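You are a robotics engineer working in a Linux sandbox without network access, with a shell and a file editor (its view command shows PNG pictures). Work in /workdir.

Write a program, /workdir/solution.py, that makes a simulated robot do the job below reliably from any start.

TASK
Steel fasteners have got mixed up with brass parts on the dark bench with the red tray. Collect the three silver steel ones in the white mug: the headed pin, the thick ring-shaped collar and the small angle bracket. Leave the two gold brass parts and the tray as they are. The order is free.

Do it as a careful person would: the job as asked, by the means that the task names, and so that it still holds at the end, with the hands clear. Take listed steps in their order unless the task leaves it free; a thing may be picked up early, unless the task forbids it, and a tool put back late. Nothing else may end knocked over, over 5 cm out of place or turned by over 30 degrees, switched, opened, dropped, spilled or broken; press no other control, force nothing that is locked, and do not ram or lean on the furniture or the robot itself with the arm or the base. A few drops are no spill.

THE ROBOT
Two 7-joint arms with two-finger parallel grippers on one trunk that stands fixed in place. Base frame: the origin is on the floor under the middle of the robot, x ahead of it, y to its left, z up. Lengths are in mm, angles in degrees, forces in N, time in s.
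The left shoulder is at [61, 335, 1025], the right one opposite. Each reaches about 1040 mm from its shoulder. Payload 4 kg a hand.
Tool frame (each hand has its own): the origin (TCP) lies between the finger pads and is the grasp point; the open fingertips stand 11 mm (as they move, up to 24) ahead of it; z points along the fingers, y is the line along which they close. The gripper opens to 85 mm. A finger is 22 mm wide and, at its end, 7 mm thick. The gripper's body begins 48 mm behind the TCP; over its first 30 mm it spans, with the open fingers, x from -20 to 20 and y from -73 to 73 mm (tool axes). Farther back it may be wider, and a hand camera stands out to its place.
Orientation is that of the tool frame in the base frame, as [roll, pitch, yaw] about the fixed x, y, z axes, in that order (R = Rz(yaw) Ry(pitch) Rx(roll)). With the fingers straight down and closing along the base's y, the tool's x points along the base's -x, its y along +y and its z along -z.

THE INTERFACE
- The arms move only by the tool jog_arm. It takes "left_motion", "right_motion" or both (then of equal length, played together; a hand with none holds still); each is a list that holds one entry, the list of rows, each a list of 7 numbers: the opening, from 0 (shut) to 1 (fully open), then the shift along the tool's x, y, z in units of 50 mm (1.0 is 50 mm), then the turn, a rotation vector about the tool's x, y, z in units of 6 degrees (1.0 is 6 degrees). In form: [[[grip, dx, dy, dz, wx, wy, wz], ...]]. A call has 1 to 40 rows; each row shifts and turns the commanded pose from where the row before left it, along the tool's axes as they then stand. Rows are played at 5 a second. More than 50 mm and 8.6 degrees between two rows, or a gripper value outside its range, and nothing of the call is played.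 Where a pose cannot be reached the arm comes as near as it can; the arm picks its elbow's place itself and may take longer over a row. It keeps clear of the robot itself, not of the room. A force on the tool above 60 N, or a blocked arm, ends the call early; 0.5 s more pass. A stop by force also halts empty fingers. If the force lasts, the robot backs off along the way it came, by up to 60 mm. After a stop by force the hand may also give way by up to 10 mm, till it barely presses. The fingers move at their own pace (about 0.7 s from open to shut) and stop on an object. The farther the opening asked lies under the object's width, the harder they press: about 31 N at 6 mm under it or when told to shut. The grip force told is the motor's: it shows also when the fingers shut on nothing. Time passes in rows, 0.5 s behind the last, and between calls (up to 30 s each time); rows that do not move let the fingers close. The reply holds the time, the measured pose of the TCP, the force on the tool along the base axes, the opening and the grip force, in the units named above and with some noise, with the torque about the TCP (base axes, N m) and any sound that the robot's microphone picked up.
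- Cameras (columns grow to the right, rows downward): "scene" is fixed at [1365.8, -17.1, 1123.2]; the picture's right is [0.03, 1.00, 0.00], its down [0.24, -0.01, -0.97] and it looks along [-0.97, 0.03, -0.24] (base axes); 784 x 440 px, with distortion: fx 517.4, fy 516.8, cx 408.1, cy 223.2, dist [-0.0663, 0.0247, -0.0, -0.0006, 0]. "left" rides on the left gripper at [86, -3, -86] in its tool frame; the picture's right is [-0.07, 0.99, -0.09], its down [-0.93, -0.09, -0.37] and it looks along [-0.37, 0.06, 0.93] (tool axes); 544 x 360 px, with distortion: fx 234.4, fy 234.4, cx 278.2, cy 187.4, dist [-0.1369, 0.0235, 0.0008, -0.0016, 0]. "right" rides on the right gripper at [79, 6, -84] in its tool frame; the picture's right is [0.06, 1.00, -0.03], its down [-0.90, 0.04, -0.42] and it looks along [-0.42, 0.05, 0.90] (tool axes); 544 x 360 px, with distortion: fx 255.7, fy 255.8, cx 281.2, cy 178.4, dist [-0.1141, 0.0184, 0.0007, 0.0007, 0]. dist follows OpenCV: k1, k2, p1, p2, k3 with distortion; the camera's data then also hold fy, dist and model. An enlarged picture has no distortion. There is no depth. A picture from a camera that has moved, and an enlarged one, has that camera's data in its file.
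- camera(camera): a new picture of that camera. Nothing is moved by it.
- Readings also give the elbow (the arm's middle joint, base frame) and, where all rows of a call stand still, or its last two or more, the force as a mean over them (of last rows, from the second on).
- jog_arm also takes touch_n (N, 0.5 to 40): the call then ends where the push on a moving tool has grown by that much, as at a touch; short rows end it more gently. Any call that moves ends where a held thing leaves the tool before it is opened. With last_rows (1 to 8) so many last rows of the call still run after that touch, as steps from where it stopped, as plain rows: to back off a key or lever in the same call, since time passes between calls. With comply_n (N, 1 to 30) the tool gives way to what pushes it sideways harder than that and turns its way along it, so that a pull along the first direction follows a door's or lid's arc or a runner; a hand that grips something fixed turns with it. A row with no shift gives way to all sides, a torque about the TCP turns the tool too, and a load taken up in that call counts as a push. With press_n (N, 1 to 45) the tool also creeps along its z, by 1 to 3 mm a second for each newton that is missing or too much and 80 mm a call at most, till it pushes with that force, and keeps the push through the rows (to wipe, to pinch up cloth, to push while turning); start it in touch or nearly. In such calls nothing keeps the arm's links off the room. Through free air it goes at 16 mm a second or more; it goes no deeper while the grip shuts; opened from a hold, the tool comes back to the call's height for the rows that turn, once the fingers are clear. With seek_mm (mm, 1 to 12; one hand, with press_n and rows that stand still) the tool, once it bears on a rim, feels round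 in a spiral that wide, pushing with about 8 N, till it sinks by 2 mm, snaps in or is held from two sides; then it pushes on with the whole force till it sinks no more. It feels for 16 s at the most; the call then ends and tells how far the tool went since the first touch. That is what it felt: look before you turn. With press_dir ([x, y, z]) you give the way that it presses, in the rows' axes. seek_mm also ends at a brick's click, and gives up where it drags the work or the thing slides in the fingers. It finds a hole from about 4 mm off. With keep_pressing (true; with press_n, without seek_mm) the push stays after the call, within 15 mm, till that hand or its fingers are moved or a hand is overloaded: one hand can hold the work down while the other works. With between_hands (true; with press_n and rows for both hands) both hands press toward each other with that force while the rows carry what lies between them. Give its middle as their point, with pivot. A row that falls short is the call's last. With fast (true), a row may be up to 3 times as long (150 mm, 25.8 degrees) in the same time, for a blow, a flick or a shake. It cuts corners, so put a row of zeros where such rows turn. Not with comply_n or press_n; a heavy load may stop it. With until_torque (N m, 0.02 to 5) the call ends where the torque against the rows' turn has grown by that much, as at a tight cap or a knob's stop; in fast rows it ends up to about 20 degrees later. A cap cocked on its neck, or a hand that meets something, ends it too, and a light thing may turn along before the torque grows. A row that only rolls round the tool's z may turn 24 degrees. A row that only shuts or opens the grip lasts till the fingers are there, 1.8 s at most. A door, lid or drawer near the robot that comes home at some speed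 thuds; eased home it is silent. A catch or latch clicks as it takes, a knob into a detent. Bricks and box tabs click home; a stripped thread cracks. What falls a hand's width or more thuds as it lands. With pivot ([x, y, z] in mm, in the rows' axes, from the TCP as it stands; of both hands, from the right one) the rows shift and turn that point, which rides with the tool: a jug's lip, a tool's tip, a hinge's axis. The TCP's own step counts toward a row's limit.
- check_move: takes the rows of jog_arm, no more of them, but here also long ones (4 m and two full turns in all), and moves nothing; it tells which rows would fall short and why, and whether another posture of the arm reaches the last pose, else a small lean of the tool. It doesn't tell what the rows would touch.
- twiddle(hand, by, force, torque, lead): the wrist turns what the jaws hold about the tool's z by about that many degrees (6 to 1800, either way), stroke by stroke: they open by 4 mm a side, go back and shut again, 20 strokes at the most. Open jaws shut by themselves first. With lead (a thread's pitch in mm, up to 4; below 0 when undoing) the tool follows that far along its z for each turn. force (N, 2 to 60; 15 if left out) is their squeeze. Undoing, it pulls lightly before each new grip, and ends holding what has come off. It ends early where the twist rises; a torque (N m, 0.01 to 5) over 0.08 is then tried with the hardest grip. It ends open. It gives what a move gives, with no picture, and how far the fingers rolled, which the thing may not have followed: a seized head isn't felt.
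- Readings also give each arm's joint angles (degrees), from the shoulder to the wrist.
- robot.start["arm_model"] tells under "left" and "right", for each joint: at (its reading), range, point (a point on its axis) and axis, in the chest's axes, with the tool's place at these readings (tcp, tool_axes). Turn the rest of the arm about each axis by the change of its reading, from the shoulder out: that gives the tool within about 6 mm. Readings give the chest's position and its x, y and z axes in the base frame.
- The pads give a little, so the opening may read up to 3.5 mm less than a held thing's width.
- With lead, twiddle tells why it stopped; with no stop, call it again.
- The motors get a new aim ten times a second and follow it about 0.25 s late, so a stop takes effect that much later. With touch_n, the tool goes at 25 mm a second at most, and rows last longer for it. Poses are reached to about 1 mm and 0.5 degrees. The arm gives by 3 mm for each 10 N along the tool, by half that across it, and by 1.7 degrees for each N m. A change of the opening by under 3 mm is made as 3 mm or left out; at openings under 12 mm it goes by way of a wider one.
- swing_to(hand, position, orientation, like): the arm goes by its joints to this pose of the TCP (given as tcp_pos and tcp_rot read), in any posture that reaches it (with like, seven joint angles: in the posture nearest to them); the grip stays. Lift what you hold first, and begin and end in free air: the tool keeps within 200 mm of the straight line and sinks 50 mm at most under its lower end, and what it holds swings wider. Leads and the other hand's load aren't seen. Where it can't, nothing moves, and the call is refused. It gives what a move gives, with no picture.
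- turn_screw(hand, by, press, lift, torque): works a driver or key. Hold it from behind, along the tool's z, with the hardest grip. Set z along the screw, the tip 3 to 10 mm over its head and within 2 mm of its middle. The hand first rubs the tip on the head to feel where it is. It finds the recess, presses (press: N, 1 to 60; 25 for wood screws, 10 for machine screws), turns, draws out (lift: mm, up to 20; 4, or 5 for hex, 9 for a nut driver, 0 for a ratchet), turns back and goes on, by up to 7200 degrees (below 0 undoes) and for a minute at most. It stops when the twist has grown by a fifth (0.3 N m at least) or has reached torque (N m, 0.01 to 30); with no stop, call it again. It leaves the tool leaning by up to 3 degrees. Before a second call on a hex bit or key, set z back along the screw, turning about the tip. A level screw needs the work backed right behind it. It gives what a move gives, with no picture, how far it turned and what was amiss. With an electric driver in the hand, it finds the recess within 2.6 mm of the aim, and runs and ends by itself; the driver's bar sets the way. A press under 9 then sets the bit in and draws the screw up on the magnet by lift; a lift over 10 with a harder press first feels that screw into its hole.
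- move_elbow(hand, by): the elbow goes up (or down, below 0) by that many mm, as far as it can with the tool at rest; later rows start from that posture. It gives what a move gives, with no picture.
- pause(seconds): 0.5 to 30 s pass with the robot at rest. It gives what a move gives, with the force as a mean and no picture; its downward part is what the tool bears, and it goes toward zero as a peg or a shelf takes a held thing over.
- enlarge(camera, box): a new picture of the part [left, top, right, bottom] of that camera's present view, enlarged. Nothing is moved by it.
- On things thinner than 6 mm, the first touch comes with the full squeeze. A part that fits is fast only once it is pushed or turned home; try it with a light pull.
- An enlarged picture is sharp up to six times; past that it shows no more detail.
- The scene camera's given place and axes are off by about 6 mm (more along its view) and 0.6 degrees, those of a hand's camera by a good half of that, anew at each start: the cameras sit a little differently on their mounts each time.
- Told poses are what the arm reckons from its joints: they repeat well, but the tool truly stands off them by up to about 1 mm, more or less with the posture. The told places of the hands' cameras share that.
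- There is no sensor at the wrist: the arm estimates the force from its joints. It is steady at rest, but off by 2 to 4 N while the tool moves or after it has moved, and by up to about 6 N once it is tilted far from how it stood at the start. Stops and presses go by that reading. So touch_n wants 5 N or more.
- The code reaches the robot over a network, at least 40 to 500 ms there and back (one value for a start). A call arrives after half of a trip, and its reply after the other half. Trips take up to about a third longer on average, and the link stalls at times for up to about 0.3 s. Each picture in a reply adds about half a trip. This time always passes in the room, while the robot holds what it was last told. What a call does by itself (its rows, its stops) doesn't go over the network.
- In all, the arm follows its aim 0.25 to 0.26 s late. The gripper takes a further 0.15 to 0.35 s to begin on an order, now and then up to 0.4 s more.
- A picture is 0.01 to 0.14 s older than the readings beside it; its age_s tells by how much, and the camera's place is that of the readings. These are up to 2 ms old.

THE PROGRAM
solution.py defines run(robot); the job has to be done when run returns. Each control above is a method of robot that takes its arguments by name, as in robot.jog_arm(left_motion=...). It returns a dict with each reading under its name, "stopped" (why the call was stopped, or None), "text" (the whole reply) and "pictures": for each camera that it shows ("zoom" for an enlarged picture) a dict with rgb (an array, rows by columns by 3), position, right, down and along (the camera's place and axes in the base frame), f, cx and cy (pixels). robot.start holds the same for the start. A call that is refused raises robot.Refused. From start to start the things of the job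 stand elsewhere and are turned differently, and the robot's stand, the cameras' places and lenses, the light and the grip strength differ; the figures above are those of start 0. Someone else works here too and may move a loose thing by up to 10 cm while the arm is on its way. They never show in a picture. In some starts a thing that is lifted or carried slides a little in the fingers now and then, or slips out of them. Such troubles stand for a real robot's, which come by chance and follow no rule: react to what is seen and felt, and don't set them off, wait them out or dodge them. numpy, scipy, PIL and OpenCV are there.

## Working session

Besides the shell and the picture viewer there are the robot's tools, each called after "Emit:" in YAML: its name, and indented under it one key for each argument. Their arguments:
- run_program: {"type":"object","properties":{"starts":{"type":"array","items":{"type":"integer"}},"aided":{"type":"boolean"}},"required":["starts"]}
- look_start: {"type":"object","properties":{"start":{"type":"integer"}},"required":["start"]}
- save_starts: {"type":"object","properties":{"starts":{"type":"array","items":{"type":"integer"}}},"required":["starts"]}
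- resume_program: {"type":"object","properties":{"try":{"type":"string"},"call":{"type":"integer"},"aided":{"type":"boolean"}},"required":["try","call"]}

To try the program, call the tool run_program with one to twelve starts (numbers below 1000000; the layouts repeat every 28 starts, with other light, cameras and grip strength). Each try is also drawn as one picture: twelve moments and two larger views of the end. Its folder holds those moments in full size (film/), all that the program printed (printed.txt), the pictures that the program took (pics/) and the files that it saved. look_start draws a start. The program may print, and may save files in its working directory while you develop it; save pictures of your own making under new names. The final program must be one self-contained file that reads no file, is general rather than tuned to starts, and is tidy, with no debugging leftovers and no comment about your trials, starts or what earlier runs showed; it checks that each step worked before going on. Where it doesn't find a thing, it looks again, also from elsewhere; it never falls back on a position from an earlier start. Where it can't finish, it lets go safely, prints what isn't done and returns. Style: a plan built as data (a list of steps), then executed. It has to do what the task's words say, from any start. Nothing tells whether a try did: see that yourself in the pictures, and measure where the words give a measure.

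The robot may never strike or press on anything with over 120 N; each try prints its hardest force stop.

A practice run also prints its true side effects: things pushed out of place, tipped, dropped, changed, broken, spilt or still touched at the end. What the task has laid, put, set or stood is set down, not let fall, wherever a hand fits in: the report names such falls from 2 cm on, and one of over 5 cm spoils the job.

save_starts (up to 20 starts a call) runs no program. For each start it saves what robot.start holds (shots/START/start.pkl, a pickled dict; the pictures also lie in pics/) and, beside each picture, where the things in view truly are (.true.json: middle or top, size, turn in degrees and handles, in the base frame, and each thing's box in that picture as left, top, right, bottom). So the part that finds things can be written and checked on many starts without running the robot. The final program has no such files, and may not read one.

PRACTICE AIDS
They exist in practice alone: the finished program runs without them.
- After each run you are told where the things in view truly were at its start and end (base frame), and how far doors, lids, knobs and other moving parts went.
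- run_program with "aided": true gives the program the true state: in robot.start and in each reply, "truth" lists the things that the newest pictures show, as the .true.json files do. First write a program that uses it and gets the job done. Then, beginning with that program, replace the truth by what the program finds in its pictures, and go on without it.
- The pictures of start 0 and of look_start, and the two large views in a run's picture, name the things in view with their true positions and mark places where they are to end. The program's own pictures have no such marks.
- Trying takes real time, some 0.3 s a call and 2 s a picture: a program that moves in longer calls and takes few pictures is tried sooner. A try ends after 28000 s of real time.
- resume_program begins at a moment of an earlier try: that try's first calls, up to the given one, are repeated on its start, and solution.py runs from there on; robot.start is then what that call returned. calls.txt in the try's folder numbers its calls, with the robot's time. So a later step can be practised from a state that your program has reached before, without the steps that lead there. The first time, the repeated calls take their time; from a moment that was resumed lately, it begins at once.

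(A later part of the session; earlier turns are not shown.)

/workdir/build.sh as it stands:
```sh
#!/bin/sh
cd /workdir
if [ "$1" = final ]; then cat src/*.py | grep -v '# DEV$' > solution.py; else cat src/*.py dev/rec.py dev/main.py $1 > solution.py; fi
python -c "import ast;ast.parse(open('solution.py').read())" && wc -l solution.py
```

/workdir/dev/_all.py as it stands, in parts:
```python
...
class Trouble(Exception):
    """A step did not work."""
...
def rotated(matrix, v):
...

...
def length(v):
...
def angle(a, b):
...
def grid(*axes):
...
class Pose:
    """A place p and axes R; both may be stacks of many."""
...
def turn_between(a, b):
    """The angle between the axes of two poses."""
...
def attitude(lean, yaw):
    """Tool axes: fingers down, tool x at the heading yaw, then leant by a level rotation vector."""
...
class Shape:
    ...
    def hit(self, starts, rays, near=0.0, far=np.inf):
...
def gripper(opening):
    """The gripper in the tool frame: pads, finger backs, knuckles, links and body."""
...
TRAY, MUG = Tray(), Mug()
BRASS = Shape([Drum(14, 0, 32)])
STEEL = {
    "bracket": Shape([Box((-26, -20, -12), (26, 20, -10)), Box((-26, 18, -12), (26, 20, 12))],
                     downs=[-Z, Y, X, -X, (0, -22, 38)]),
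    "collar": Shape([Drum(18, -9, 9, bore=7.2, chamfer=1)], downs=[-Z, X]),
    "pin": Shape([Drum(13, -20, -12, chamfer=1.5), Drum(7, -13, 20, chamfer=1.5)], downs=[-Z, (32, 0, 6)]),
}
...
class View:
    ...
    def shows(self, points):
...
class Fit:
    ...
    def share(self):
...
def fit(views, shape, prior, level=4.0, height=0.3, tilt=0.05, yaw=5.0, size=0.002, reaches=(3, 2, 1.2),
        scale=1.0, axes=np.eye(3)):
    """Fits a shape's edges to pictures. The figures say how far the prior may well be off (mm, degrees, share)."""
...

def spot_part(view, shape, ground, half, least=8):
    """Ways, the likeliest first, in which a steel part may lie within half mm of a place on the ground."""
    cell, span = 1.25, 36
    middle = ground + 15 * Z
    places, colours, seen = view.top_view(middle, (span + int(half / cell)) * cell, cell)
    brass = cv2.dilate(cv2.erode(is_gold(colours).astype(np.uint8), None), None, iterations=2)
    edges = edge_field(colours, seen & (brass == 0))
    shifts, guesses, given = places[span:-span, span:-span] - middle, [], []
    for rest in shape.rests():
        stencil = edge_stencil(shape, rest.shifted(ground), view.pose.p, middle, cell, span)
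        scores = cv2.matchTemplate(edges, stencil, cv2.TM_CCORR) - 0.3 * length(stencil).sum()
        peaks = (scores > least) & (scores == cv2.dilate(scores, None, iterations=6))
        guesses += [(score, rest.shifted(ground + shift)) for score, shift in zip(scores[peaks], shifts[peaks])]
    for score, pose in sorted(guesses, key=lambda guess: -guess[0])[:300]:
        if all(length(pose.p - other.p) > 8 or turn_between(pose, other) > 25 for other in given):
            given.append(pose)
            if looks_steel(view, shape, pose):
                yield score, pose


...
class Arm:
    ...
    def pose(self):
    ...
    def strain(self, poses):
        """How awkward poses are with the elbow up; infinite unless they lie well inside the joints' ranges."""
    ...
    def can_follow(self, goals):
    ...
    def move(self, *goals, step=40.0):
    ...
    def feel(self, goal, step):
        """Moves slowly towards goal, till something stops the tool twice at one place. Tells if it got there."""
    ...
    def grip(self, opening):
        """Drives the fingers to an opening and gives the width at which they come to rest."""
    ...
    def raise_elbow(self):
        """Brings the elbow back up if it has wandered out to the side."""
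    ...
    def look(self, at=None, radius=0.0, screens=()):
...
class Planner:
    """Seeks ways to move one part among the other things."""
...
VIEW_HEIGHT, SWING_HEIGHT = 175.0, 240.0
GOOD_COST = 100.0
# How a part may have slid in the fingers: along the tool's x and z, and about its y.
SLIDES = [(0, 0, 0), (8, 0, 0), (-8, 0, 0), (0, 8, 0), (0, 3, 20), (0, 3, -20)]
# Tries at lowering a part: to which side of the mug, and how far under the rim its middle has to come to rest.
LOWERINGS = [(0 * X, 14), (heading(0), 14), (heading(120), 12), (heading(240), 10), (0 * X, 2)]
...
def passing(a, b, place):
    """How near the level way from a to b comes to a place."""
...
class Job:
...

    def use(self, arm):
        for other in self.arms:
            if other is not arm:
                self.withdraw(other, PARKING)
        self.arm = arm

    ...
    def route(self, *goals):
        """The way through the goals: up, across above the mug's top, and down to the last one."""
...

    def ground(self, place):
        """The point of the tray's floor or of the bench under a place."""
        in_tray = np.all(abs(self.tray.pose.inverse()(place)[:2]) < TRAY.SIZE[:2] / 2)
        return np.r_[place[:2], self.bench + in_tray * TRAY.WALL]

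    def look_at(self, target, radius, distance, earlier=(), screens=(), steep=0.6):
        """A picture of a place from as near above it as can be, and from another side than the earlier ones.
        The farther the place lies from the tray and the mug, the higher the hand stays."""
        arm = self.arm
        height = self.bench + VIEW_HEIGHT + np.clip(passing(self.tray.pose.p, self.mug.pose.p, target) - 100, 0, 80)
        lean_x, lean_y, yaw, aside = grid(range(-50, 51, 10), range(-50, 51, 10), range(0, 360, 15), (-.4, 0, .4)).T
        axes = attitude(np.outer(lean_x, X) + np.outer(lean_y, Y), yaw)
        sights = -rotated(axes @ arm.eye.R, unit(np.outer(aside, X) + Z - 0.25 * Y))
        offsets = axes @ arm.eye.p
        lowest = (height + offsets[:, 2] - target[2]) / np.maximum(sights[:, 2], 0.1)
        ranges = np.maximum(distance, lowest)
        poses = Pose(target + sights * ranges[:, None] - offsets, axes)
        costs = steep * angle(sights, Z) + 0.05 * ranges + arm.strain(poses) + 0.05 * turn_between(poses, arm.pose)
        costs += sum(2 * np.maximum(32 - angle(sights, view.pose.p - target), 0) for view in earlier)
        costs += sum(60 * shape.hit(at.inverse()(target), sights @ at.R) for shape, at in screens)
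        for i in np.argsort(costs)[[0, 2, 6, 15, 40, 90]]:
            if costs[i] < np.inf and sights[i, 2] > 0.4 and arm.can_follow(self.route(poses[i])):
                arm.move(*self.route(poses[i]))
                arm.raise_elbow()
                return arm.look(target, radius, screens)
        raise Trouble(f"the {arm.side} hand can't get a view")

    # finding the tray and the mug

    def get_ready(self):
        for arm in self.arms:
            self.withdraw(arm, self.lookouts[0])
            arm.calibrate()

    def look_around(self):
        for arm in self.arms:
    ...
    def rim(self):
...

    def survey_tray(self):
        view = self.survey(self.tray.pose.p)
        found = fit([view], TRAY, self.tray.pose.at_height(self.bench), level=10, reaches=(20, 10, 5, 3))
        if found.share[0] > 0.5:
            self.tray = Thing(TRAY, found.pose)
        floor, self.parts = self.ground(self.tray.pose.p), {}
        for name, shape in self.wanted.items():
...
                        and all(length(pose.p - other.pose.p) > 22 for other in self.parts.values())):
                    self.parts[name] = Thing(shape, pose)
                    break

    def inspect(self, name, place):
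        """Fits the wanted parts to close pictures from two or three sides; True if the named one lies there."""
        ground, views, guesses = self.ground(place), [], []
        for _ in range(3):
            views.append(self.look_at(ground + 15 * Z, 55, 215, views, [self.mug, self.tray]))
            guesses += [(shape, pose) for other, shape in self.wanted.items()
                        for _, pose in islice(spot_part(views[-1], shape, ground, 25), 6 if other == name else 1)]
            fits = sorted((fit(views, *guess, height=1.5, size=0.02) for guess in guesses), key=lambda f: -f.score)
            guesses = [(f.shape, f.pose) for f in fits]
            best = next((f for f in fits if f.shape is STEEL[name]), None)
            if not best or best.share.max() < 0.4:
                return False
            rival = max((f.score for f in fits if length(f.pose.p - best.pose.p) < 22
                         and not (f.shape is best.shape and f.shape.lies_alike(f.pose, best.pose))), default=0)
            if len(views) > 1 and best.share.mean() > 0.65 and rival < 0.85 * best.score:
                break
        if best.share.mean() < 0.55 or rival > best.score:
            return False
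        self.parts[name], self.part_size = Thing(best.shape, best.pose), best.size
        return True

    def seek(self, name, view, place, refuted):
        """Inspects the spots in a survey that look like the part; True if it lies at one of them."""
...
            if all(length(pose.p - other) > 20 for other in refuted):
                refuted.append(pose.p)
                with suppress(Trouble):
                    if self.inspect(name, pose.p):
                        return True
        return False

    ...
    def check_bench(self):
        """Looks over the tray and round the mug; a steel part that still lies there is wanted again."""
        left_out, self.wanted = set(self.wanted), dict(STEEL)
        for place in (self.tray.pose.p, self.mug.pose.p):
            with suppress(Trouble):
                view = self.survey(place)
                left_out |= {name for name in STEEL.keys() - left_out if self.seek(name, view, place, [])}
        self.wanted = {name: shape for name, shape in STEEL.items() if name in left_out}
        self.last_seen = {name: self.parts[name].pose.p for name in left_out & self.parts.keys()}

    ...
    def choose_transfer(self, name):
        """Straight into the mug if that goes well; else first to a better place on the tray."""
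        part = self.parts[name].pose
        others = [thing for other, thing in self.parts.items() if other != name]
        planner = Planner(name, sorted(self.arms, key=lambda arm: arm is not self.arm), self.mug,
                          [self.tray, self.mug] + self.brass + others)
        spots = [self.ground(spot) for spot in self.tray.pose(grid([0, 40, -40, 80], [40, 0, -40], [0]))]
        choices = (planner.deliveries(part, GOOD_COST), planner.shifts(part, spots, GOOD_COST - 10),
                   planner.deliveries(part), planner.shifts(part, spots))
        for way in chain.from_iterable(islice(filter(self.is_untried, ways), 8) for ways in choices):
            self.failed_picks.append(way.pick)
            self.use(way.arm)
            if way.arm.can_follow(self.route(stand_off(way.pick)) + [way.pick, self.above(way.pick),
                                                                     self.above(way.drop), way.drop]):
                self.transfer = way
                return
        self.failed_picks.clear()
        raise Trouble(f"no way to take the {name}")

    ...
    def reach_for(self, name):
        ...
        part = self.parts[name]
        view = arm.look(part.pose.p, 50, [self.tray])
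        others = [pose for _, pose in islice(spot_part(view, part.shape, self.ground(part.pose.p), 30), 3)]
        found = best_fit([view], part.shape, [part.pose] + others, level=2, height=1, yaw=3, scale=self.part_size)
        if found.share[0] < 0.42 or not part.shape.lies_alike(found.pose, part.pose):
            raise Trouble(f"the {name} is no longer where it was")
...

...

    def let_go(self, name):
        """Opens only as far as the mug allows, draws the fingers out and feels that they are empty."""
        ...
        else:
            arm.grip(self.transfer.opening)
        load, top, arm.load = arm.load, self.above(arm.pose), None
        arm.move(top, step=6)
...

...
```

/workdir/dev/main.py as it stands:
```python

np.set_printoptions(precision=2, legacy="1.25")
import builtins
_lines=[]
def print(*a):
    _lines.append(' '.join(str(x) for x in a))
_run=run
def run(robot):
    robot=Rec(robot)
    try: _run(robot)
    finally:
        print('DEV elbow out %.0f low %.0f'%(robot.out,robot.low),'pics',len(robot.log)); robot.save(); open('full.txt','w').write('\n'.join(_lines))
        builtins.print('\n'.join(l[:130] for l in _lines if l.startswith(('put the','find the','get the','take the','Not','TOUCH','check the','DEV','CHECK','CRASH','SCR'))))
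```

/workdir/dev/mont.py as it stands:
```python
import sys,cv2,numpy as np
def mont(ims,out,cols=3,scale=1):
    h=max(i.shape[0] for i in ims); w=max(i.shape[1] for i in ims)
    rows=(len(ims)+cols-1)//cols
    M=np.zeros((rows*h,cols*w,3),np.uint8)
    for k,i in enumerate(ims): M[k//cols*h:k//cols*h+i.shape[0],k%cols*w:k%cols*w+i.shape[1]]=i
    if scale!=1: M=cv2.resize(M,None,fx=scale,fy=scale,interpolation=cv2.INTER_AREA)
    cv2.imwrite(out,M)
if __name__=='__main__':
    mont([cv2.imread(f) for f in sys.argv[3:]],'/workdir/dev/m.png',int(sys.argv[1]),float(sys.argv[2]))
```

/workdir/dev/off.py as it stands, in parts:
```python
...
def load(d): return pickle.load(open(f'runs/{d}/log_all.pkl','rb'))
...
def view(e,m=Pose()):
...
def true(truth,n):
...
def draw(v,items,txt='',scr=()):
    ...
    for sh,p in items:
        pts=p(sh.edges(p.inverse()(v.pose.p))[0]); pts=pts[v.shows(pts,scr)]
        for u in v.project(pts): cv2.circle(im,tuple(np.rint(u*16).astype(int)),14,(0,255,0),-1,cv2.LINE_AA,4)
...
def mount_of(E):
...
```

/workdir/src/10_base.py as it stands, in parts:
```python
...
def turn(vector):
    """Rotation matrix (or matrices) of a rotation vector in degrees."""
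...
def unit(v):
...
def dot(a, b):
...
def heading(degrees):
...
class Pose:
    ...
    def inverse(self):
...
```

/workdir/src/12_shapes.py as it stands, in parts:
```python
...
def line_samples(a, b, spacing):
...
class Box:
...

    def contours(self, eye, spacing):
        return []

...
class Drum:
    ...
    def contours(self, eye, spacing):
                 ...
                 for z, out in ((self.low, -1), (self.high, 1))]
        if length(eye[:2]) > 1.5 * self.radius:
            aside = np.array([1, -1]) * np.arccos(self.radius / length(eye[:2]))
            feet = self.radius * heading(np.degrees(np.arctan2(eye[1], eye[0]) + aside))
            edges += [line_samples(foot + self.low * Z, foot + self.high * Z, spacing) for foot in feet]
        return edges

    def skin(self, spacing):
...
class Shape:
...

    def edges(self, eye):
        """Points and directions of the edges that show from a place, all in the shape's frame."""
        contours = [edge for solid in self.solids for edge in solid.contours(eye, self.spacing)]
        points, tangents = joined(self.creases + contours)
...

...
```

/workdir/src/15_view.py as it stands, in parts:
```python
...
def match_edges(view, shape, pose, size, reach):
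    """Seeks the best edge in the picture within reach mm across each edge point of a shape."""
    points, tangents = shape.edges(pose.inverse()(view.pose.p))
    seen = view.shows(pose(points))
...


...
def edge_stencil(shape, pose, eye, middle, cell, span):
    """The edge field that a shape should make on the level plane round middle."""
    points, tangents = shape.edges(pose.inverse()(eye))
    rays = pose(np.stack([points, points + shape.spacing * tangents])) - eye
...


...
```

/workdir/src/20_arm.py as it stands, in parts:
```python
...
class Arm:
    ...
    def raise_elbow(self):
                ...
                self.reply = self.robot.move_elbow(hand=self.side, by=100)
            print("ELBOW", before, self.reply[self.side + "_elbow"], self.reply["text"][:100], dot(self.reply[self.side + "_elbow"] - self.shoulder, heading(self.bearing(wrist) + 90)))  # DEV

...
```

View /workdir/dev/m.png

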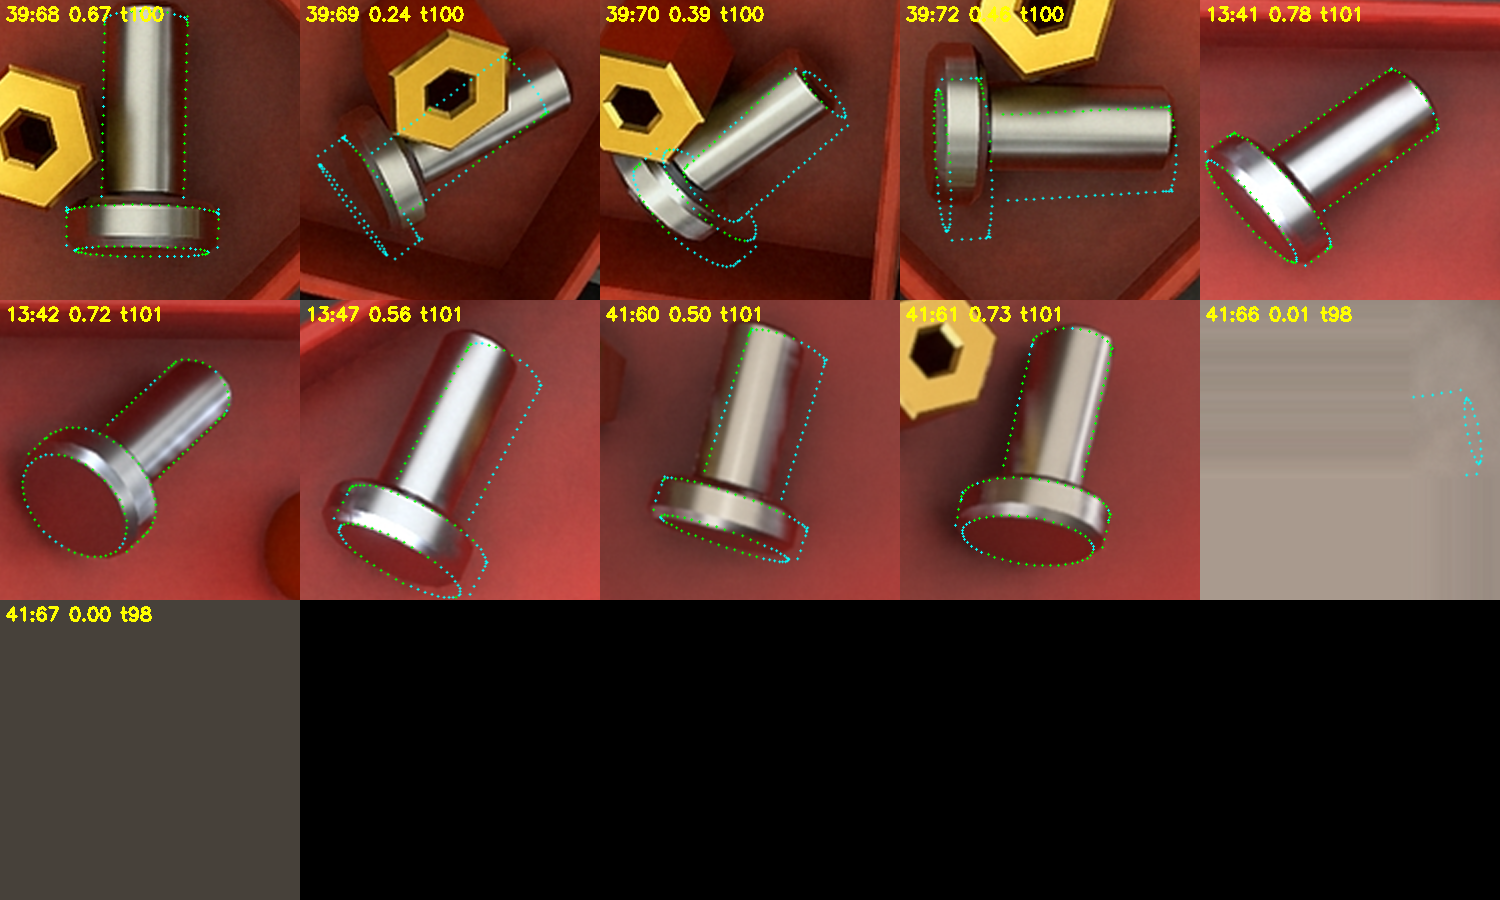

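```bash
cd /workdir && grep -h OPENED runs/01[235]*/full.txt | awk '$3>30' | cut -c1-110; cat > dev/t18.py <<'E'
from off import *
for run in sys.argv[1:]:
    L=load(run); M={}
    for e in L[1:]:
        if 'calibrate' in e['tag']: M[e['cam']]=mount_of([e])[0]
    grp=[]
    for i,e in enumerate(L[1:],1):
        t=[t for t in e['truth'] if t['name']=='headed pin']; mg=true(e['truth'],'mug')
        if not t or t[0]['tilt']<50 or (mg and length((mg.p-t[0]['centre'])[:2])<40) or 'box' not in t[0] and 'inspect' in e['tag'] and 0: grp=[]; continue
        c=np.array(t[0]['centre']); v=view(e,M[e['cam']]); g=c-10.6*Z
        if not v.shows(c+5*Z): continue
        if 'survey' in e['tag']:
            G=list(islice(spot_part(v,STEEL['pin'],g+[30,20,0],145),6))
            print(run,i,'survey',[(round(s),round(length(p.p-c))) for s,p in G][:4])
        if 'inspect' in e['tag']:
            v.screens+=[(BRASS,Pose(np.r_[b.p[:2],g[2]])) for b in (true(e['truth'],'bush'),true(e['truth'],'spacer')) if b]
            grp.append(v)
            if len(grp)==2:
                G=[p for w in grp for _,p in islice(spot_part(w,STEEL['pin'],g,25),6)]
                f=max((fit(grp,STEEL['pin'],p,height=1.5,size=.02) for p in G),key=lambda f:f.score)
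                print(run,i,'inspect',round(f.score),f.share,f.pose.p-c,round(f.size,3),round((np.degrees(np.arctan2(f.pose.R[1,0],f.pose.R[0,0]))-t[0]['yaw'])%180-90)); grp=[]
        else: grp=[]
        if i>90: break
E
(Q=1 python dev/t18.py 015_start39 015_start30 015_start41 > /tmp/a.txt & sleep 1; Q=1 python dev/t18.py 013_start13 015_start31 > /tmp/b.txt; wait); cat /tmp/a.txt /tmp/b.txt | cut -c1-130
```

```text
OPENED 1.48764974814069 38.1 37.9 0.13993382813828115 [-0.8, -1.2, -0.2]
OPENED 1.113041358648033 37.5 37.2 0.152530529380819 [0.1, 0.0, 0.4]
OPENED 1.9908027509147672 37.78620412637215 36.5 0.12816322549623335 [-4.1, 1.2, 0.9]
OPENED 1.7533253250011143 38.42998798750167 38.7 0.14484750337237393 [0.4, -0.4, -0.3]
OPENED 1.8387921886761802 37.55818828301427 37.2 -0.13871617627358607 [-0.9, -0.4, 1.2]
OPENED 2.087031598822982 38.030547398234475 38.4 0.17067460142461213 [-0.3, -1.2, 1.7]
OPENED 2.0167924115812923 38.52518861737194 38.4 -0.022818492454871064 [0.8, -1.1, 2.8]
OPENED 1.841026901636667 37.561540352455 37.9 0.08021491671226423 [1.0, 1.1, -0.4]
OPENED 2.2703600879757175 38.70554013196357 38.9 -0.16154824727254327 [0.0, 0.5, 0.2]
OPENED 2.328371461887407 38.79255719283111 38.8 0.1814727720773804 [1.0, -2.4, 1.6]
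OPENED 1.760252881096683 38.14037932164503 38.4 0.0848012203180409 [-0.5, -0.7, 0.1]
OPENED 1.3647493991135349 38.2 38.4 0.21459006805122957 [-1.4, -2.3, 0.3]
OPENED 1.9519885058905402 38.92798275883581 39.6 0.026241577146467566 [-0.7, -1.2, 0.9]
OPENED 3.758227496016673 53.507593488855946 54.0 -1.7675630612077333 [1.2, -1.2, 0.8]
OPENED 2.39978500027663 38.39967750041494 38.4 0.01730982006687541 [0.0, 0.8, -0.1]
OPENED 5.144515949923623 33.71677392488543 33.6 0.0059704266465493054 [0.6, -0.4, -0.2]
015_start39 67 survey [(15, 4), (13, 54)]
015_start39 69 inspect 34 [0.64 0.53] [2.99 2.58 0.96] 1.001 -6
015_start39 71 survey [(21, 3)]
015_start39 73 inspect 39 [0.57 0.6 ] [ 2.35  2.44 -0.75] 1.01 0
015_start39 75 survey [(15, 2)]
015_start39 76 survey [(22, 3), (10, 12)]
015_start39 78 survey [(11, 15), (11, 13), (9, 11), (9, 16)]
015_start39 79 survey [(13, 53), (12, 48)]
015_start39 81 survey []
015_start39 82 survey [(15, 1)]
015_start39 83 survey [(21, 1)]
015_start39 84 survey []
015_start39 89 survey [(18, 4), (13, 54)]
015_start39 91 inspect 34 [0.66 0.5 ] [3.16 2.82 0.52] 1.002 -6
015_start41 59 survey [(37, 2), (9, 10)]
015_start41 61 inspect 65 [0.64 0.72] [ 0.35 -0.45 -0.23] 1.003 5
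013_start13 40 survey [(30, 0), (9, 15)]
013_start13 42 inspect 69 [0.75 0.67] [1.03 0.59 0.66] 1.004 2
013_start13 44 survey [(20, 0), (15, 15)]
013_start13 45 survey [(19, 0), (12, 15)]
013_start13 46 survey [(20, 0)]
013_start13 48 inspect 51 [0.56 0.65] [-2.22 -1.8   2.52] 1.003 0
013_start13 50 survey [(23, 0), (12, 15)]
013_start13 52 inspect 69 [0.75 0.67] [0.95 0.61 0.94] 1.006 2
013_start13 55 survey [(21, 2)]
013_start13 57 inspect 32 [0.52 0.47] [-1.9  -1.5  -0.09] 1.002 -6
013_start13 59 survey [(18, 2), (13, 15)]
013_start13 63 inspect 30 [0.51 0.51] [-1.65 -1.34  0.19] 1.0 -6
013_start13 65 inspect 56 [0.65 0.59] [0.4  0.14 0.07] 0.99 1
013_start13 77 survey [(16, 2)]
013_start13 79 inspect 27 [0.41 0.52] [1.82 0.99 0.41] 1.003 7
013_start13 82 survey [(16, 2)]
013_start13 84 inspect 29 [0.43 0.52] [ 1.63  0.78 -0.03] 1.002 6
013_start13 87 survey [(20, 2), (10, 15)]
013_start13 89 inspect 24 [0.44 0.44] [-2.31 -1.57  0.13] 1.017 -5
013_start13 92 survey [(20, 2)]
```

```bash
cd /workdir && cat > dev/ed.py <<'E'
def sub(p,a,b,n=1):
    s=open(p).read(); assert s.count(a)==n,(p,a,s.count(a)); open(p,'w').write(s.replace(a,b))
B='src/10_base.py'; S='src/12_shapes.py'; V='src/15_view.py'; P='src/30_planner.py'; J='src/40_job.py'; A='src/20_arm.py'
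E
PYTHONPATH=dev python - <<'E'
from ed import *
sub(S,"def contours(self, eye, spacing):","def contours(self, eye, up, spacing):",2)
sub(S,"def edges(self, eye):","def edges(self, eye, up):",4)
sub(S,"solid.contours(eye, self.spacing)","solid.contours(eye, up, self.spacing)")
sub(S,'''        if length(eye[:2]) > 1.5 * self.radius:
            aside = np.array([1, -1]) * np.arccos(self.radius / length(eye[:2]))
            feet = self.radius * heading(np.degrees(np.arctan2(eye[1], eye[0]) + aside))
            edges += [line_samples(foot + self.low * Z, foot + self.high * Z, spacing) for foot in feet]
        return edges
''','''        normals, facing = [], unit(eye * [1, 1, 0])
        if length(eye[:2]) > 1.5 * self.radius:
            aside = np.degrees(np.arccos(self.radius / length(eye[:2])))
            normals += [turn(s * aside * Z) @ facing for s in (1, -1)]
        if dot(up, facing) > 0.75:
            normals += [unit(facing + s * np.cross(up, Z) + 0.2 * up * [1, 1, 0]) for s in (1, -1)]
        feet = [self.radius * normal for normal in normals]
        return edges + [line_samples(foot + self.low * Z, foot + self.high * Z, spacing) for foot in feet]
''')
sub(S,'''    def contours(self, eye, up, spacing):
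        edges = [circle''','''    def contours(self, eye, up, spacing):
        """The rims and the flanks; on a drum that lies, also the lines along which it mirrors the horizon."""
        edges = [circle''')
sub(V,"shape.edges(pose.inverse()(view.pose.p))","shape.edges(pose.inverse()(view.pose.p), pose.R[2])")
sub(V,"shape.edges(pose.inverse()(eye))","shape.edges(pose.inverse()(eye), pose.R[2])")
sub('dev/off.py',"sh.edges(p.inverse()(v.pose.p))","sh.edges(p.inverse()(v.pose.p),p.R[2])")
E
(Q=1 python dev/t18.py 015_start39 015_start30 015_start41 > /tmp/a.txt & sleep 1; Q=1 python dev/t18.py 013_start13 015_start31 > /tmp/b.txt; wait); cat /tmp/a.txt /tmp/b.txt | cut -c1-130
```

```text
015_start39 67 survey [(23, 51), (22, 69), (17, 1), (17, 101)]
015_start39 69 inspect 45 [0.64 0.46] [ 1.66  0.12 -1.67] 0.974 -5
015_start39 71 survey [(37, 2), (18, 121), (18, 113), (17, 78)]
015_start39 73 inspect 66 [0.66 0.62] [ 0.77  0.91 -0.2 ] 1.002 -6
015_start39 75 survey [(22, 82), (19, 57), (19, 112), (18, 131)]
015_start39 76 survey [(41, 3), (20, 65), (20, 57), (19, 89)]
015_start39 78 survey [(24, 4), (12, 15), (11, 13), (9, 11)]
015_start39 79 survey []
015_start39 81 survey []
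015_start39 82 survey [(22, 71), (22, 48), (21, 45), (21, 47)]
015_start39 83 survey [(39, 0)]
015_start39 84 survey []
015_start39 89 survey [(24, 65), (22, 75), (21, 45), (21, 2)]
015_start39 91 inspect 52 [0.62 0.59] [ 1.27  1.02 -1.05] 1.007 -6
015_start41 59 survey [(51, 1), (27, 8)]
015_start41 61 inspect 71 [0.59 0.59] [-0.11 -1.6  -1.55] 1.011 4
013_start13 40 survey [(54, 1), (18, 7), (9, 15)]
013_start13 42 inspect 67 [0.58 0.6 ] [1.   0.58 0.79] 1.004 2
013_start13 44 survey [(44, 1), (16, 7), (15, 15)]
013_start13 45 survey [(44, 1), (16, 10), (12, 15)]
013_start13 46 survey [(40, 1), (13, 11)]
013_start13 48 inspect 62 [0.58 0.54] [ 2.13  0.53 -0.11] 1.009 3
013_start13 50 survey [(48, 1), (12, 15), (12, 8)]
013_start13 52 inspect 63 [0.54 0.6 ] [1.01 0.66 1.03] 1.006 2
013_start13 55 survey [(48, 2), (22, 11), (11, 4)]
013_start13 57 inspect 51 [0.55 0.48] [-0.74 -0.89 -0.01] 1.003 -3
013_start13 59 survey [(43, 0), (17, 10), (13, 15)]
013_start13 63 inspect 50 [0.56 0.51] [ 0.3  -0.26 -1.41] 0.996 -2
013_start13 65 inspect 58 [0.54 0.55] [ 0.28  0.21 -0.03] 0.984 1
013_start13 77 survey [(40, 2), (15, 11)]
013_start13 79 inspect 47 [0.47 0.54] [0.79 0.38 0.66] 1.013 3
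013_start13 82 survey [(39, 2), (17, 11), (12, 3)]
013_start13 84 inspect 43 [0.49 0.48] [-0.82 -0.7   0.03] 1.01 -2
013_start13 87 survey [(46, 2), (20, 11), (10, 15), (9, 3)]
013_start13 89 inspect 44 [0.49 0.49] [-0.69 -0.68  0.27] 1.006 -3
013_start13 92 survey [(47, 2), (20, 11), (9, 3)]
```

```bash
cd /workdir && cp src/12_shapes.py /tmp/keep.py; for v in "s/normals += \[unit(facing/normals = [unit(facing/" "s/normals += \[unit(facing/normals = [unit(facing/;s/0.2 \* up/0.05 * up/" "s/normals += \[unit(facing/normals = [unit(facing/;s/0.2 \* up/0.4 * up/"; do sed "$v" /tmp/keep.py > src/12_shapes.py; (Q=1 python dev/t18.py 015_start39 015_start41 > /tmp/a.txt & sleep 1; Q=1 python dev/t18.py 013_start13  > /tmp/b.txt; wait); echo "$v"; cat /tmp/a.txt /tmp/b.txt | grep inspect | cut -c1-130; cat /tmp/a.txt /tmp/b.txt | grep survey | awk '{printf "%s%s ", $4,$5}'; echo; done; cp /tmp/keep.py src/12_shapes.py
```

```text
s/normals += \[unit(facing/normals = [unit(facing/
015_start39 69 inspect 33 [0.62 0.46] [ 1.49 -0.02 -0.46] 0.968 -5
015_start39 73 inspect 49 [0.64 0.55] [-0.1  -0.04 -0.31] 1.01 -8
015_start39 91 inspect 40 [0.63 0.61] [1.28 1.03 0.32] 1.004 -6
015_start41 61 inspect 62 [0.69 0.63] [-0.12 -1.63 -1.26] 1.008 4
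013_start13 42 inspect 44 [0.52 0.6 ] [0.86 0.61 1.17] 1.003 1
013_start13 48 inspect 61 [0.7  0.62] [2.49 0.85 1.48] 1.012 3
013_start13 52 inspect 63 [0.7  0.63] [1.61 1.45 2.13] 1.002 3
013_start13 57 inspect 48 [0.62 0.55] [0.67 0.15 0.56] 1.012 2
013_start13 63 inspect 38 [0.62 0.53] [ 1.15  0.12 -0.96] 0.998 -4
013_start13 65 inspect 40 [0.5  0.56] [0.13 1.07 1.96] 1.002 2
013_start13 79 inspect 44 [0.6  0.53] [1.02 0.49 0.57] 1.019 3
013_start13 84 inspect 45 [0.59 0.55] [-0.96 -0.77  0.04] 1.013 -2
013_start13 89 inspect 45 [0.6  0.54] [1.17 0.52 0.51] 1.021 3
[(24,0)] [(38,2)] [(27,0)] [(42,3), [(22,3), [(27,3), [] [(14,1)] [(39,0)] [] [(25,0)] [(39,0), [(48,2), [(44,2), [(39,2), [(36,2), [(41,2), [(40,0), [(35,0), [(40,0), [(37,0), [(40,0), [(40,0), 
s/normals += \[unit(facing/normals = [unit(facing/;s/0.2 \* up/0.05 * up/
015_start39 69 inspect 43 [0.67 0.59] [ 1.31  1.02 -0.02] 1.006 -5
015_start39 73 inspect 54 [0.75 0.59] [ 1.09  1.13 -0.32] 1.009 -5
015_start39 91 inspect 43 [0.67 0.62] [1.59 1.34 0.28] 1.005 -6
015_start41 61 inspect 59 [0.63 0.66] [ 0.02 -1.22 -1.03] 1.007 4
013_start13 42 inspect 43 [0.66 0.44] [-0.79 -0.42  1.15] 1.01 0
013_start13 48 inspect 62 [0.68 0.65] [-0.57 -0.93  1.45] 1.004 1
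013_start13 52 inspect 42 [0.67 0.42] [-0.97 -0.41  1.42] 1.008 0
013_start13 57 inspect 44 [0.58 0.54] [-0.95 -1.    0.03] 1.007 -3
013_start13 63 inspect 38 [0.61 0.55] [ 1.51  0.3  -1.21] 0.998 -5
013_start13 65 inspect 45 [0.55 0.56] [0.79 0.27 0.16] 1.001 3
013_start13 79 inspect 47 [0.63 0.53] [1.26 0.64 0.57] 1.02 3
013_start13 84 inspect 48 [0.64 0.53] [1.31 0.73 0.37] 1.023 3
013_start13 89 inspect 49 [0.65 0.53] [1.4  0.67 0.45] 1.023 3
[(24,0)] [(39,2)] [(26,0)] [(48,3), [(22,3), [(27,3), [] [(18,0)] [(35,0)] [] [(24,0)] [(43,0), [(49,2), [(44,2), [(37,2), [(35,2)] [(43,2), [(37,0), [(35,0), [(35,0)] [(33,0), [(37,0), [(37,0), 
s/normals += \[unit(facing/normals = [unit(facing/;s/0.2 \* up/0.4 * up/
015_start39 69 inspect 49 [0.7  0.62] [ 0.67  0.38 -0.72] 1.007 -6
015_start39 73 inspect 55 [0.68 0.59] [ 0.63  0.69 -0.26] 1.006 -6
015_start39 91 inspect 46 [0.66 0.64] [ 0.48  0.22 -0.96] 1.008 -6
015_start41 61 inspect 67 [0.7  0.67] [-0.15 -1.54 -0.28] 1.007 5
013_start13 42 inspect 49 [0.57 0.6 ] [0.1  0.15 1.05] 1.001 0
013_start13 48 inspect 56 [0.62 0.65] [ 2.3   0.3  -2.21] 1.017 2
013_start13 52 inspect 57 [0.63 0.64] [1.31 1.14 1.88] 1.001 3
013_start13 57 inspect 46 [0.67 0.49] [0.9  0.22 0.49] 1.016 2
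013_start13 63 inspect 47 [0.58 0.67] [1.32 0.16 0.37] 0.998 -1
013_start13 65 inspect 55 [0.71 0.51] [1.27 0.74 0.21] 0.999 4
013_start13 79 inspect 41 [0.54 0.55] [0.71 0.3  0.56] 1.013 2
013_start13 84 inspect 39 [0.53 0.54] [0.73 0.31 0.33] 1.013 2
013_start13 89 inspect 39 [0.51 0.55] [-0.47 -0.56  0.31] 1.006 -1
[(22,1)] [(36,2), [(24,0)] [(42,3), [(23,3), [(25,3), [] [(14,1)] [(43,1), [] [(25,0), [(38,3), [(46,2), [(42,2), [(40,2), [(38,2), [(39,2), [(41,0), [(35,0), [(41,0), [(38,0), [(41,0), [(40,0), 
```

```bash
cd /workdir && cat > dev/stat.py <<'E'
import sys,re,glob,numpy as np
from collections import defaultdict
D=defaultdict(list)
for f in sum([glob.glob(f'runs/{a}*/full.txt') for a in sys.argv[1:]],[]):
    L=[l for l in open(f).read().split('\n') if l.startswith(('INSPECT','   ERR','--','GUESS','LAST','HELD'))]
    for l,n in zip(L,L[1:]):
        m=re.match(r'INSPECT (\w+) (\d) \((-?\d+), array\(\[(.*)\]\)',l)
        if m and not re.match(r'INSPECT \w+ [23]',n):
            D[m[1],n.startswith('   ERR')].append(round(np.mean([float(x) for x in m[4].split(',')]),2))
        if l.startswith(('LAST','HELD')): D[l[:4],n.split()[1]].append(float(l.split('[')[-1][:-1]))
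        m=re.match(r'   ERR (\w+) \[(.*)\]',n)
        if m and l.startswith(('LAST','HELD','INSPECT')): D['err'+l[:4],m[1]].append(round(np.linalg.norm([float(x) for x in m[2].split()]),1))
for k in sorted(D,key=str):
    v=sorted(map(float,D[k])); print(k,len(v),v if len(v)<14 else (v[:6],v[len(v)//2],v[-7:]))
E
python dev/stat.py 012 013 015
```

```text
('HELD', 'bracket') 15 ([0.76, 0.77, 0.81, 0.81, 0.83, 0.84], 0.85, [0.87, 0.88, 0.88, 0.89, 0.89, 0.9, 0.91])
('HELD', 'collar') 14 ([0.77, 0.78, 0.78, 0.81, 0.82, 0.84], 0.84, [0.84, 0.84, 0.87, 0.87, 0.88, 0.9, 0.91])
('HELD', 'pin') 16 ([0.62, 0.68, 0.71, 0.71, 0.72, 0.72], 0.79, [0.79, 0.81, 0.82, 0.83, 0.86, 0.88, 0.93])
('LAST', 'bracket') 22 ([0.66, 0.67, 0.73, 0.84, 0.84, 0.86], 0.89, [0.9, 0.91, 0.91, 0.92, 0.92, 0.94, 0.95])
('LAST', 'collar') 20 ([0.76, 0.76, 0.77, 0.77, 0.77, 0.78], 0.8, [0.84, 0.97, 0.98, 0.98, 0.99, 0.99, 0.99])
('LAST', 'pin') 23 ([0.01, 0.63, 0.64, 0.75, 0.79, 0.8], 0.83, [0.85, 0.85, 0.86, 0.95, 0.99, 0.99, 0.99])
('bracket', False) 40 ([0.14, 0.15, 0.16, 0.16, 0.16, 0.16], 0.31, [0.35, 0.35, 0.35, 0.36, 0.37, 0.45, 0.51])
('bracket', True) 22 ([0.8, 0.83, 0.83, 0.84, 0.84, 0.84], 0.87, [0.92, 0.92, 0.92, 0.92, 0.93, 0.94, 0.94])
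('collar', False) 2 [0.4, 0.4]
('collar', True) 20 ([0.72, 0.76, 0.76, 0.76, 0.82, 0.82], 0.9, [0.92, 0.92, 0.92, 0.92, 0.94, 0.94, 0.94])
('errHELD', 'bracket') 15 ([0.8, 0.8, 0.9, 0.9, 0.9, 1.1], 1.2, [1.2, 1.4, 1.5, 1.7, 1.9, 2.7, 3.4])
('errHELD', 'collar') 14 ([0.4, 0.5, 0.5, 0.5, 0.9, 1.2], 1.2, [1.2, 1.3, 1.4, 1.7, 1.9, 2.0, 2.6])
('errHELD', 'pin') 16 ([0.1, 0.4, 0.6, 0.7, 0.8, 0.8], 1.1, [1.2, 1.3, 1.5, 1.6, 1.7, 1.9, 2.2])
('errINSP', 'bracket') 22 ([0.3, 0.4, 0.5, 0.6, 0.8, 0.9], 1.1, [1.3, 1.5, 1.6, 1.6, 1.7, 1.7, 1.8])
('errINSP', 'collar') 20 ([0.4, 0.5, 0.6, 0.7, 0.8, 0.8], 0.9, [1.3, 1.6, 1.6, 1.7, 2.0, 2.0, 2.5])
('errINSP', 'pin') 32 ([0.3, 0.3, 0.4, 0.5, 0.5, 0.5], 1.2, [1.5, 1.5, 1.5, 1.6, 1.8, 2.1, 2.7])
('errLAST', 'bracket') 22 ([0.7, 0.9, 0.9, 0.9, 1.0, 1.0], 1.2, [1.6, 1.9, 1.9, 2.2, 2.3, 2.3, 2.7])
('errLAST', 'collar') 20 ([0.3, 0.3, 0.4, 0.6, 0.6, 0.7], 0.8, [1.0, 1.3, 1.5, 1.6, 1.8, 1.9, 2.0])
('errLAST', 'pin') 23 ([0.4, 0.5, 0.6, 0.7, 0.8, 0.8], 1.0, [1.2, 1.3, 1.5, 1.6, 1.7, 2.4, 98.2])
('pin', False) 8 [0.44, 0.51, 0.52, 0.53, 0.53, 0.53, 0.53, 0.54]
('pin', True) 32 ([0.55, 0.59, 0.59, 0.6, 0.6, 0.61], 0.82, [0.88, 0.88, 0.88, 0.89, 0.9, 0.9, 0.9])
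```

```bash
cd /workdir && PYTHONPATH=dev python - <<'E'
from ed import *
sub(J,'''GOOD_COST = 100.0
''','''GOOD_COST = 100.0
# The share of its edges that has to show for a part to count as found; round ones mirror what they lie on.
LEAST_SHARE = {"bracket": 0.6, "collar": 0.47, "pin": 0.43}
''')
sub(J,"if best.share.mean() < 0.55 or","if best.share.mean() < LEAST_SHARE[name] or")
sub(J,"best.share.max() < 0.4:","best.share.max() < 0.8 * LEAST_SHARE[name]:")
sub(J,"if found.share[0] < 0.42 or not","if found.share[0] < 0.8 * LEAST_SHARE[name] or not")
sub(J,"55, 215, views, [self.mug, self.tray]))","55, 215, views, [self.mug, self.tray] + self.brass))")
sub(J,"view = arm.look(part.pose.p, 50, [self.tray])","view = arm.look(part.pose.p, 50, [self.mug, self.tray] + self.brass)")
sub(J,'''    def ground(self, place):
        """The point of the tray's floor or of the bench under a place."""
        in_tray = np.all(abs(self.tray.pose.inverse()(place)[:2]) < TRAY.SIZE[:2] / 2)
        return np.r_[place[:2], self.bench + in_tray * TRAY.WALL]
''','''    def beyond_tray(self, places):
        return (abs(self.tray.pose.inverse()(places)) - TRAY.SIZE / 2)[..., :2].max(axis=-1)

    def ground(self, place):
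        """The point of the tray's floor or of the bench under a place."""
        return np.r_[place[:2], self.bench + (self.beyond_tray(place) < 0) * TRAY.WALL]
''')
sub(J,'''    def survey_tray(self):''','''    def sightings(self, view, name, place, half):
        """Poses, the likeliest first, in which a survey seems to show the part clear of the tray's wall."""
        for score, pose in spot_part(view, STEEL[name], self.ground(place), half):
            beyond = self.beyond_tray(pose(STEEL[name].corners))
            if score > 13 and (beyond.min() > -5 or beyond.max() < 1):
                print("GUESS", name, round(score), pose.p)  # DEV
                yield pose

    def survey_tray(self):''')
sub(J,'''        floor, self.parts = self.ground(self.tray.pose.p), {}
        for name, shape in self.wanted.items():
            for score, pose in spot_part(view, shape, floor, 145, 13):
                if (self.ground(pose.p)[2] == floor[2]
                        and all(length(pose.p - other.pose.p) > 22 for other in self.parts.values())):
                    print("SPOT", name, round(score), pose.p)  # DEV
''','''        self.parts = {}
        for name, shape in self.wanted.items():
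            for pose in self.sightings(view, name, self.tray.pose.p, 145):
                if all(length(pose.p - other.pose.p) > 22 for other in self.parts.values()):
''')
sub(J,'''        for score, pose in islice(spot_part(view, STEEL[name], self.ground(place), 170, 13), 5):
            print("GUESS", name, round(score), pose.p)  # DEV
''','''        for pose in islice(self.sightings(view, name, place, 170), most):
''')
sub(J,"def seek(self, name, view, place, refuted):","def seek(self, name, view, place, refuted, most=5):")
sub(J,"self.seek(name, view, place, [])}","self.seek(name, view, place, [], 2)}")
sub(V,"peaks = (scores > least)","peaks = (scores > 8)")
sub(V,"def spot_part(view, shape, ground, half, least=8):","def spot_part(view, shape, ground, half):")
s=open(J).read()
a=s.index("    def look_at(self"); b=s.index("    # finding the tray and the mug")
s=s[:a]+'''    def viewpoint(self, target, distance, earlier, screens, steep):
        """A pose with a view of a place from as near above it as can be, and from another side than the earlier
        ones. The farther the place lies from the tray and the mug, the higher the hand stays."""
        arm = self.arm
        height = self.bench + VIEW_HEIGHT + np.clip(passing(self.tray.pose.p, self.mug.pose.p, target) - 100, 0, 80)
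        lean_x, lean_y, yaw, aside = grid(range(-50, 51, 10), range(-50, 51, 10), range(0, 360, 15), (-.4, 0, .4)).T
        axes = attitude(np.outer(lean_x, X) + np.outer(lean_y, Y), yaw)
        sights = -rotated(axes @ arm.eye.R, unit(np.outer(aside, X) + Z - 0.25 * Y))
        offsets = axes @ arm.eye.p
        ranges = np.maximum(distance, (height + offsets[:, 2] - target[2]) / np.maximum(sights[:, 2], 0.1))
        poses = Pose(target + sights * ranges[:, None] - offsets, axes)
        costs = steep * angle(sights, Z) + 0.05 * ranges + arm.strain(poses) + 0.05 * turn_between(poses, arm.pose)
        costs += sum(2 * np.maximum(32 - angle(sights, view.pose.p - target), 0) for view in earlier)
        costs += sum(20 * shape.hit(at.inverse()(spot), sights @ at.R)
                     for shape, at in screens for spot in target + 9 * heading(np.arange(0, 360, 120)))
        return next((poses[i] for i in np.argsort(costs)[[0, 2, 6, 15, 40, 90]]
                     if costs[i] < np.inf and sights[i, 2] > 0.4 and arm.can_follow(self.route(poses[i]))), None)

    def look_at(self, target, radius, distance, earlier=(), screens=(), steep=0.6):
        for arm in [self.arm] if self.arm.load else self.arms_in_turn():
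            self.use(arm)
            pose = self.viewpoint(target, distance, earlier, screens, steep)
            if pose:
                arm.move(*self.route(pose))
                arm.raise_elbow()
                return arm.look(target, radius, screens)
        raise Trouble("no hand can get a view")

'''+s[b:]
open(J,'w').write(s)
sub(J,'''    def use(self, arm):''','''    def arms_in_turn(self):
        return sorted(self.arms, key=lambda arm: arm is not self.arm)

    def use(self, arm):''')
sub(J,'''        planner = Planner(name, sorted(self.arms, key=lambda arm: arm is not self.arm), self.mug,
                          [self.tray, self.mug] + self.brass + others)''','''        planner = Planner(name, self.arms_in_turn(), self.mug, [self.tray, self.mug] + self.brass + others)''')
s=open(J).read()
a=s.index("    def let_go(self"); b=s.index("        load, top, arm.load =")
s=s[:a]+'''    def open_in_mug(self):
        """Opens only as far as the mug allows; fingers that stand near its wall open towards its middle."""
        arm = self.arm

        def has_room(opening):
            fingers = arm.pose(gripper(round(opening)).skin) - self.rim()
            return np.all(length(fingers[fingers[:, 2] < 0, :2]) < self.mug.shape.bore - 0.8)

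        arm.grip(next(filter(has_room, arm.width + np.array([8, 6, 4.5])), arm.width + 3.3))
        inward = np.clip(dot((self.rim() - arm.pose(15 * Z))[:2], arm.pose.R[:2, 1]) / 3, -2.5, 2.5)
        for _ in range(2 if abs(inward) > 1.5 and arm.width < 32 else 0):
            arm.feel(arm.pose @ Pose(inward * Y), 1.5)
            arm.grip(arm.opening + 2 * abs(inward))
        print("OPENED", arm.opening, arm.width, inward, arm.reply[arm.side + "_ft_force"], arm.reply[arm.side + "_grip_force"])  # DEV
        if arm.width < arm.opening - 1:
            print("TOUCH jam", arm.width, arm.opening)  # DEV
            arm.grip(arm.width - 3.3)

    def let_go(self, name):
        """Opens, draws the fingers away and feels that they are empty."""
        arm = self.arm
        self.last_seen[name] = arm.pose(arm.load.pose.p)
        if self.transfer.into_mug:
            self.open_in_mug()
        else:
            arm.grip(self.transfer.opening)
'''+s[b:]
open(J,'w').write(s)
sub(A,''', self.reply["text"][:100], dot(''',''', dot(''')
sub('dev/main.py',"'CHECK',","")
E
./build.sh dev/scramble.py
```

```text
1568 solution.py
```

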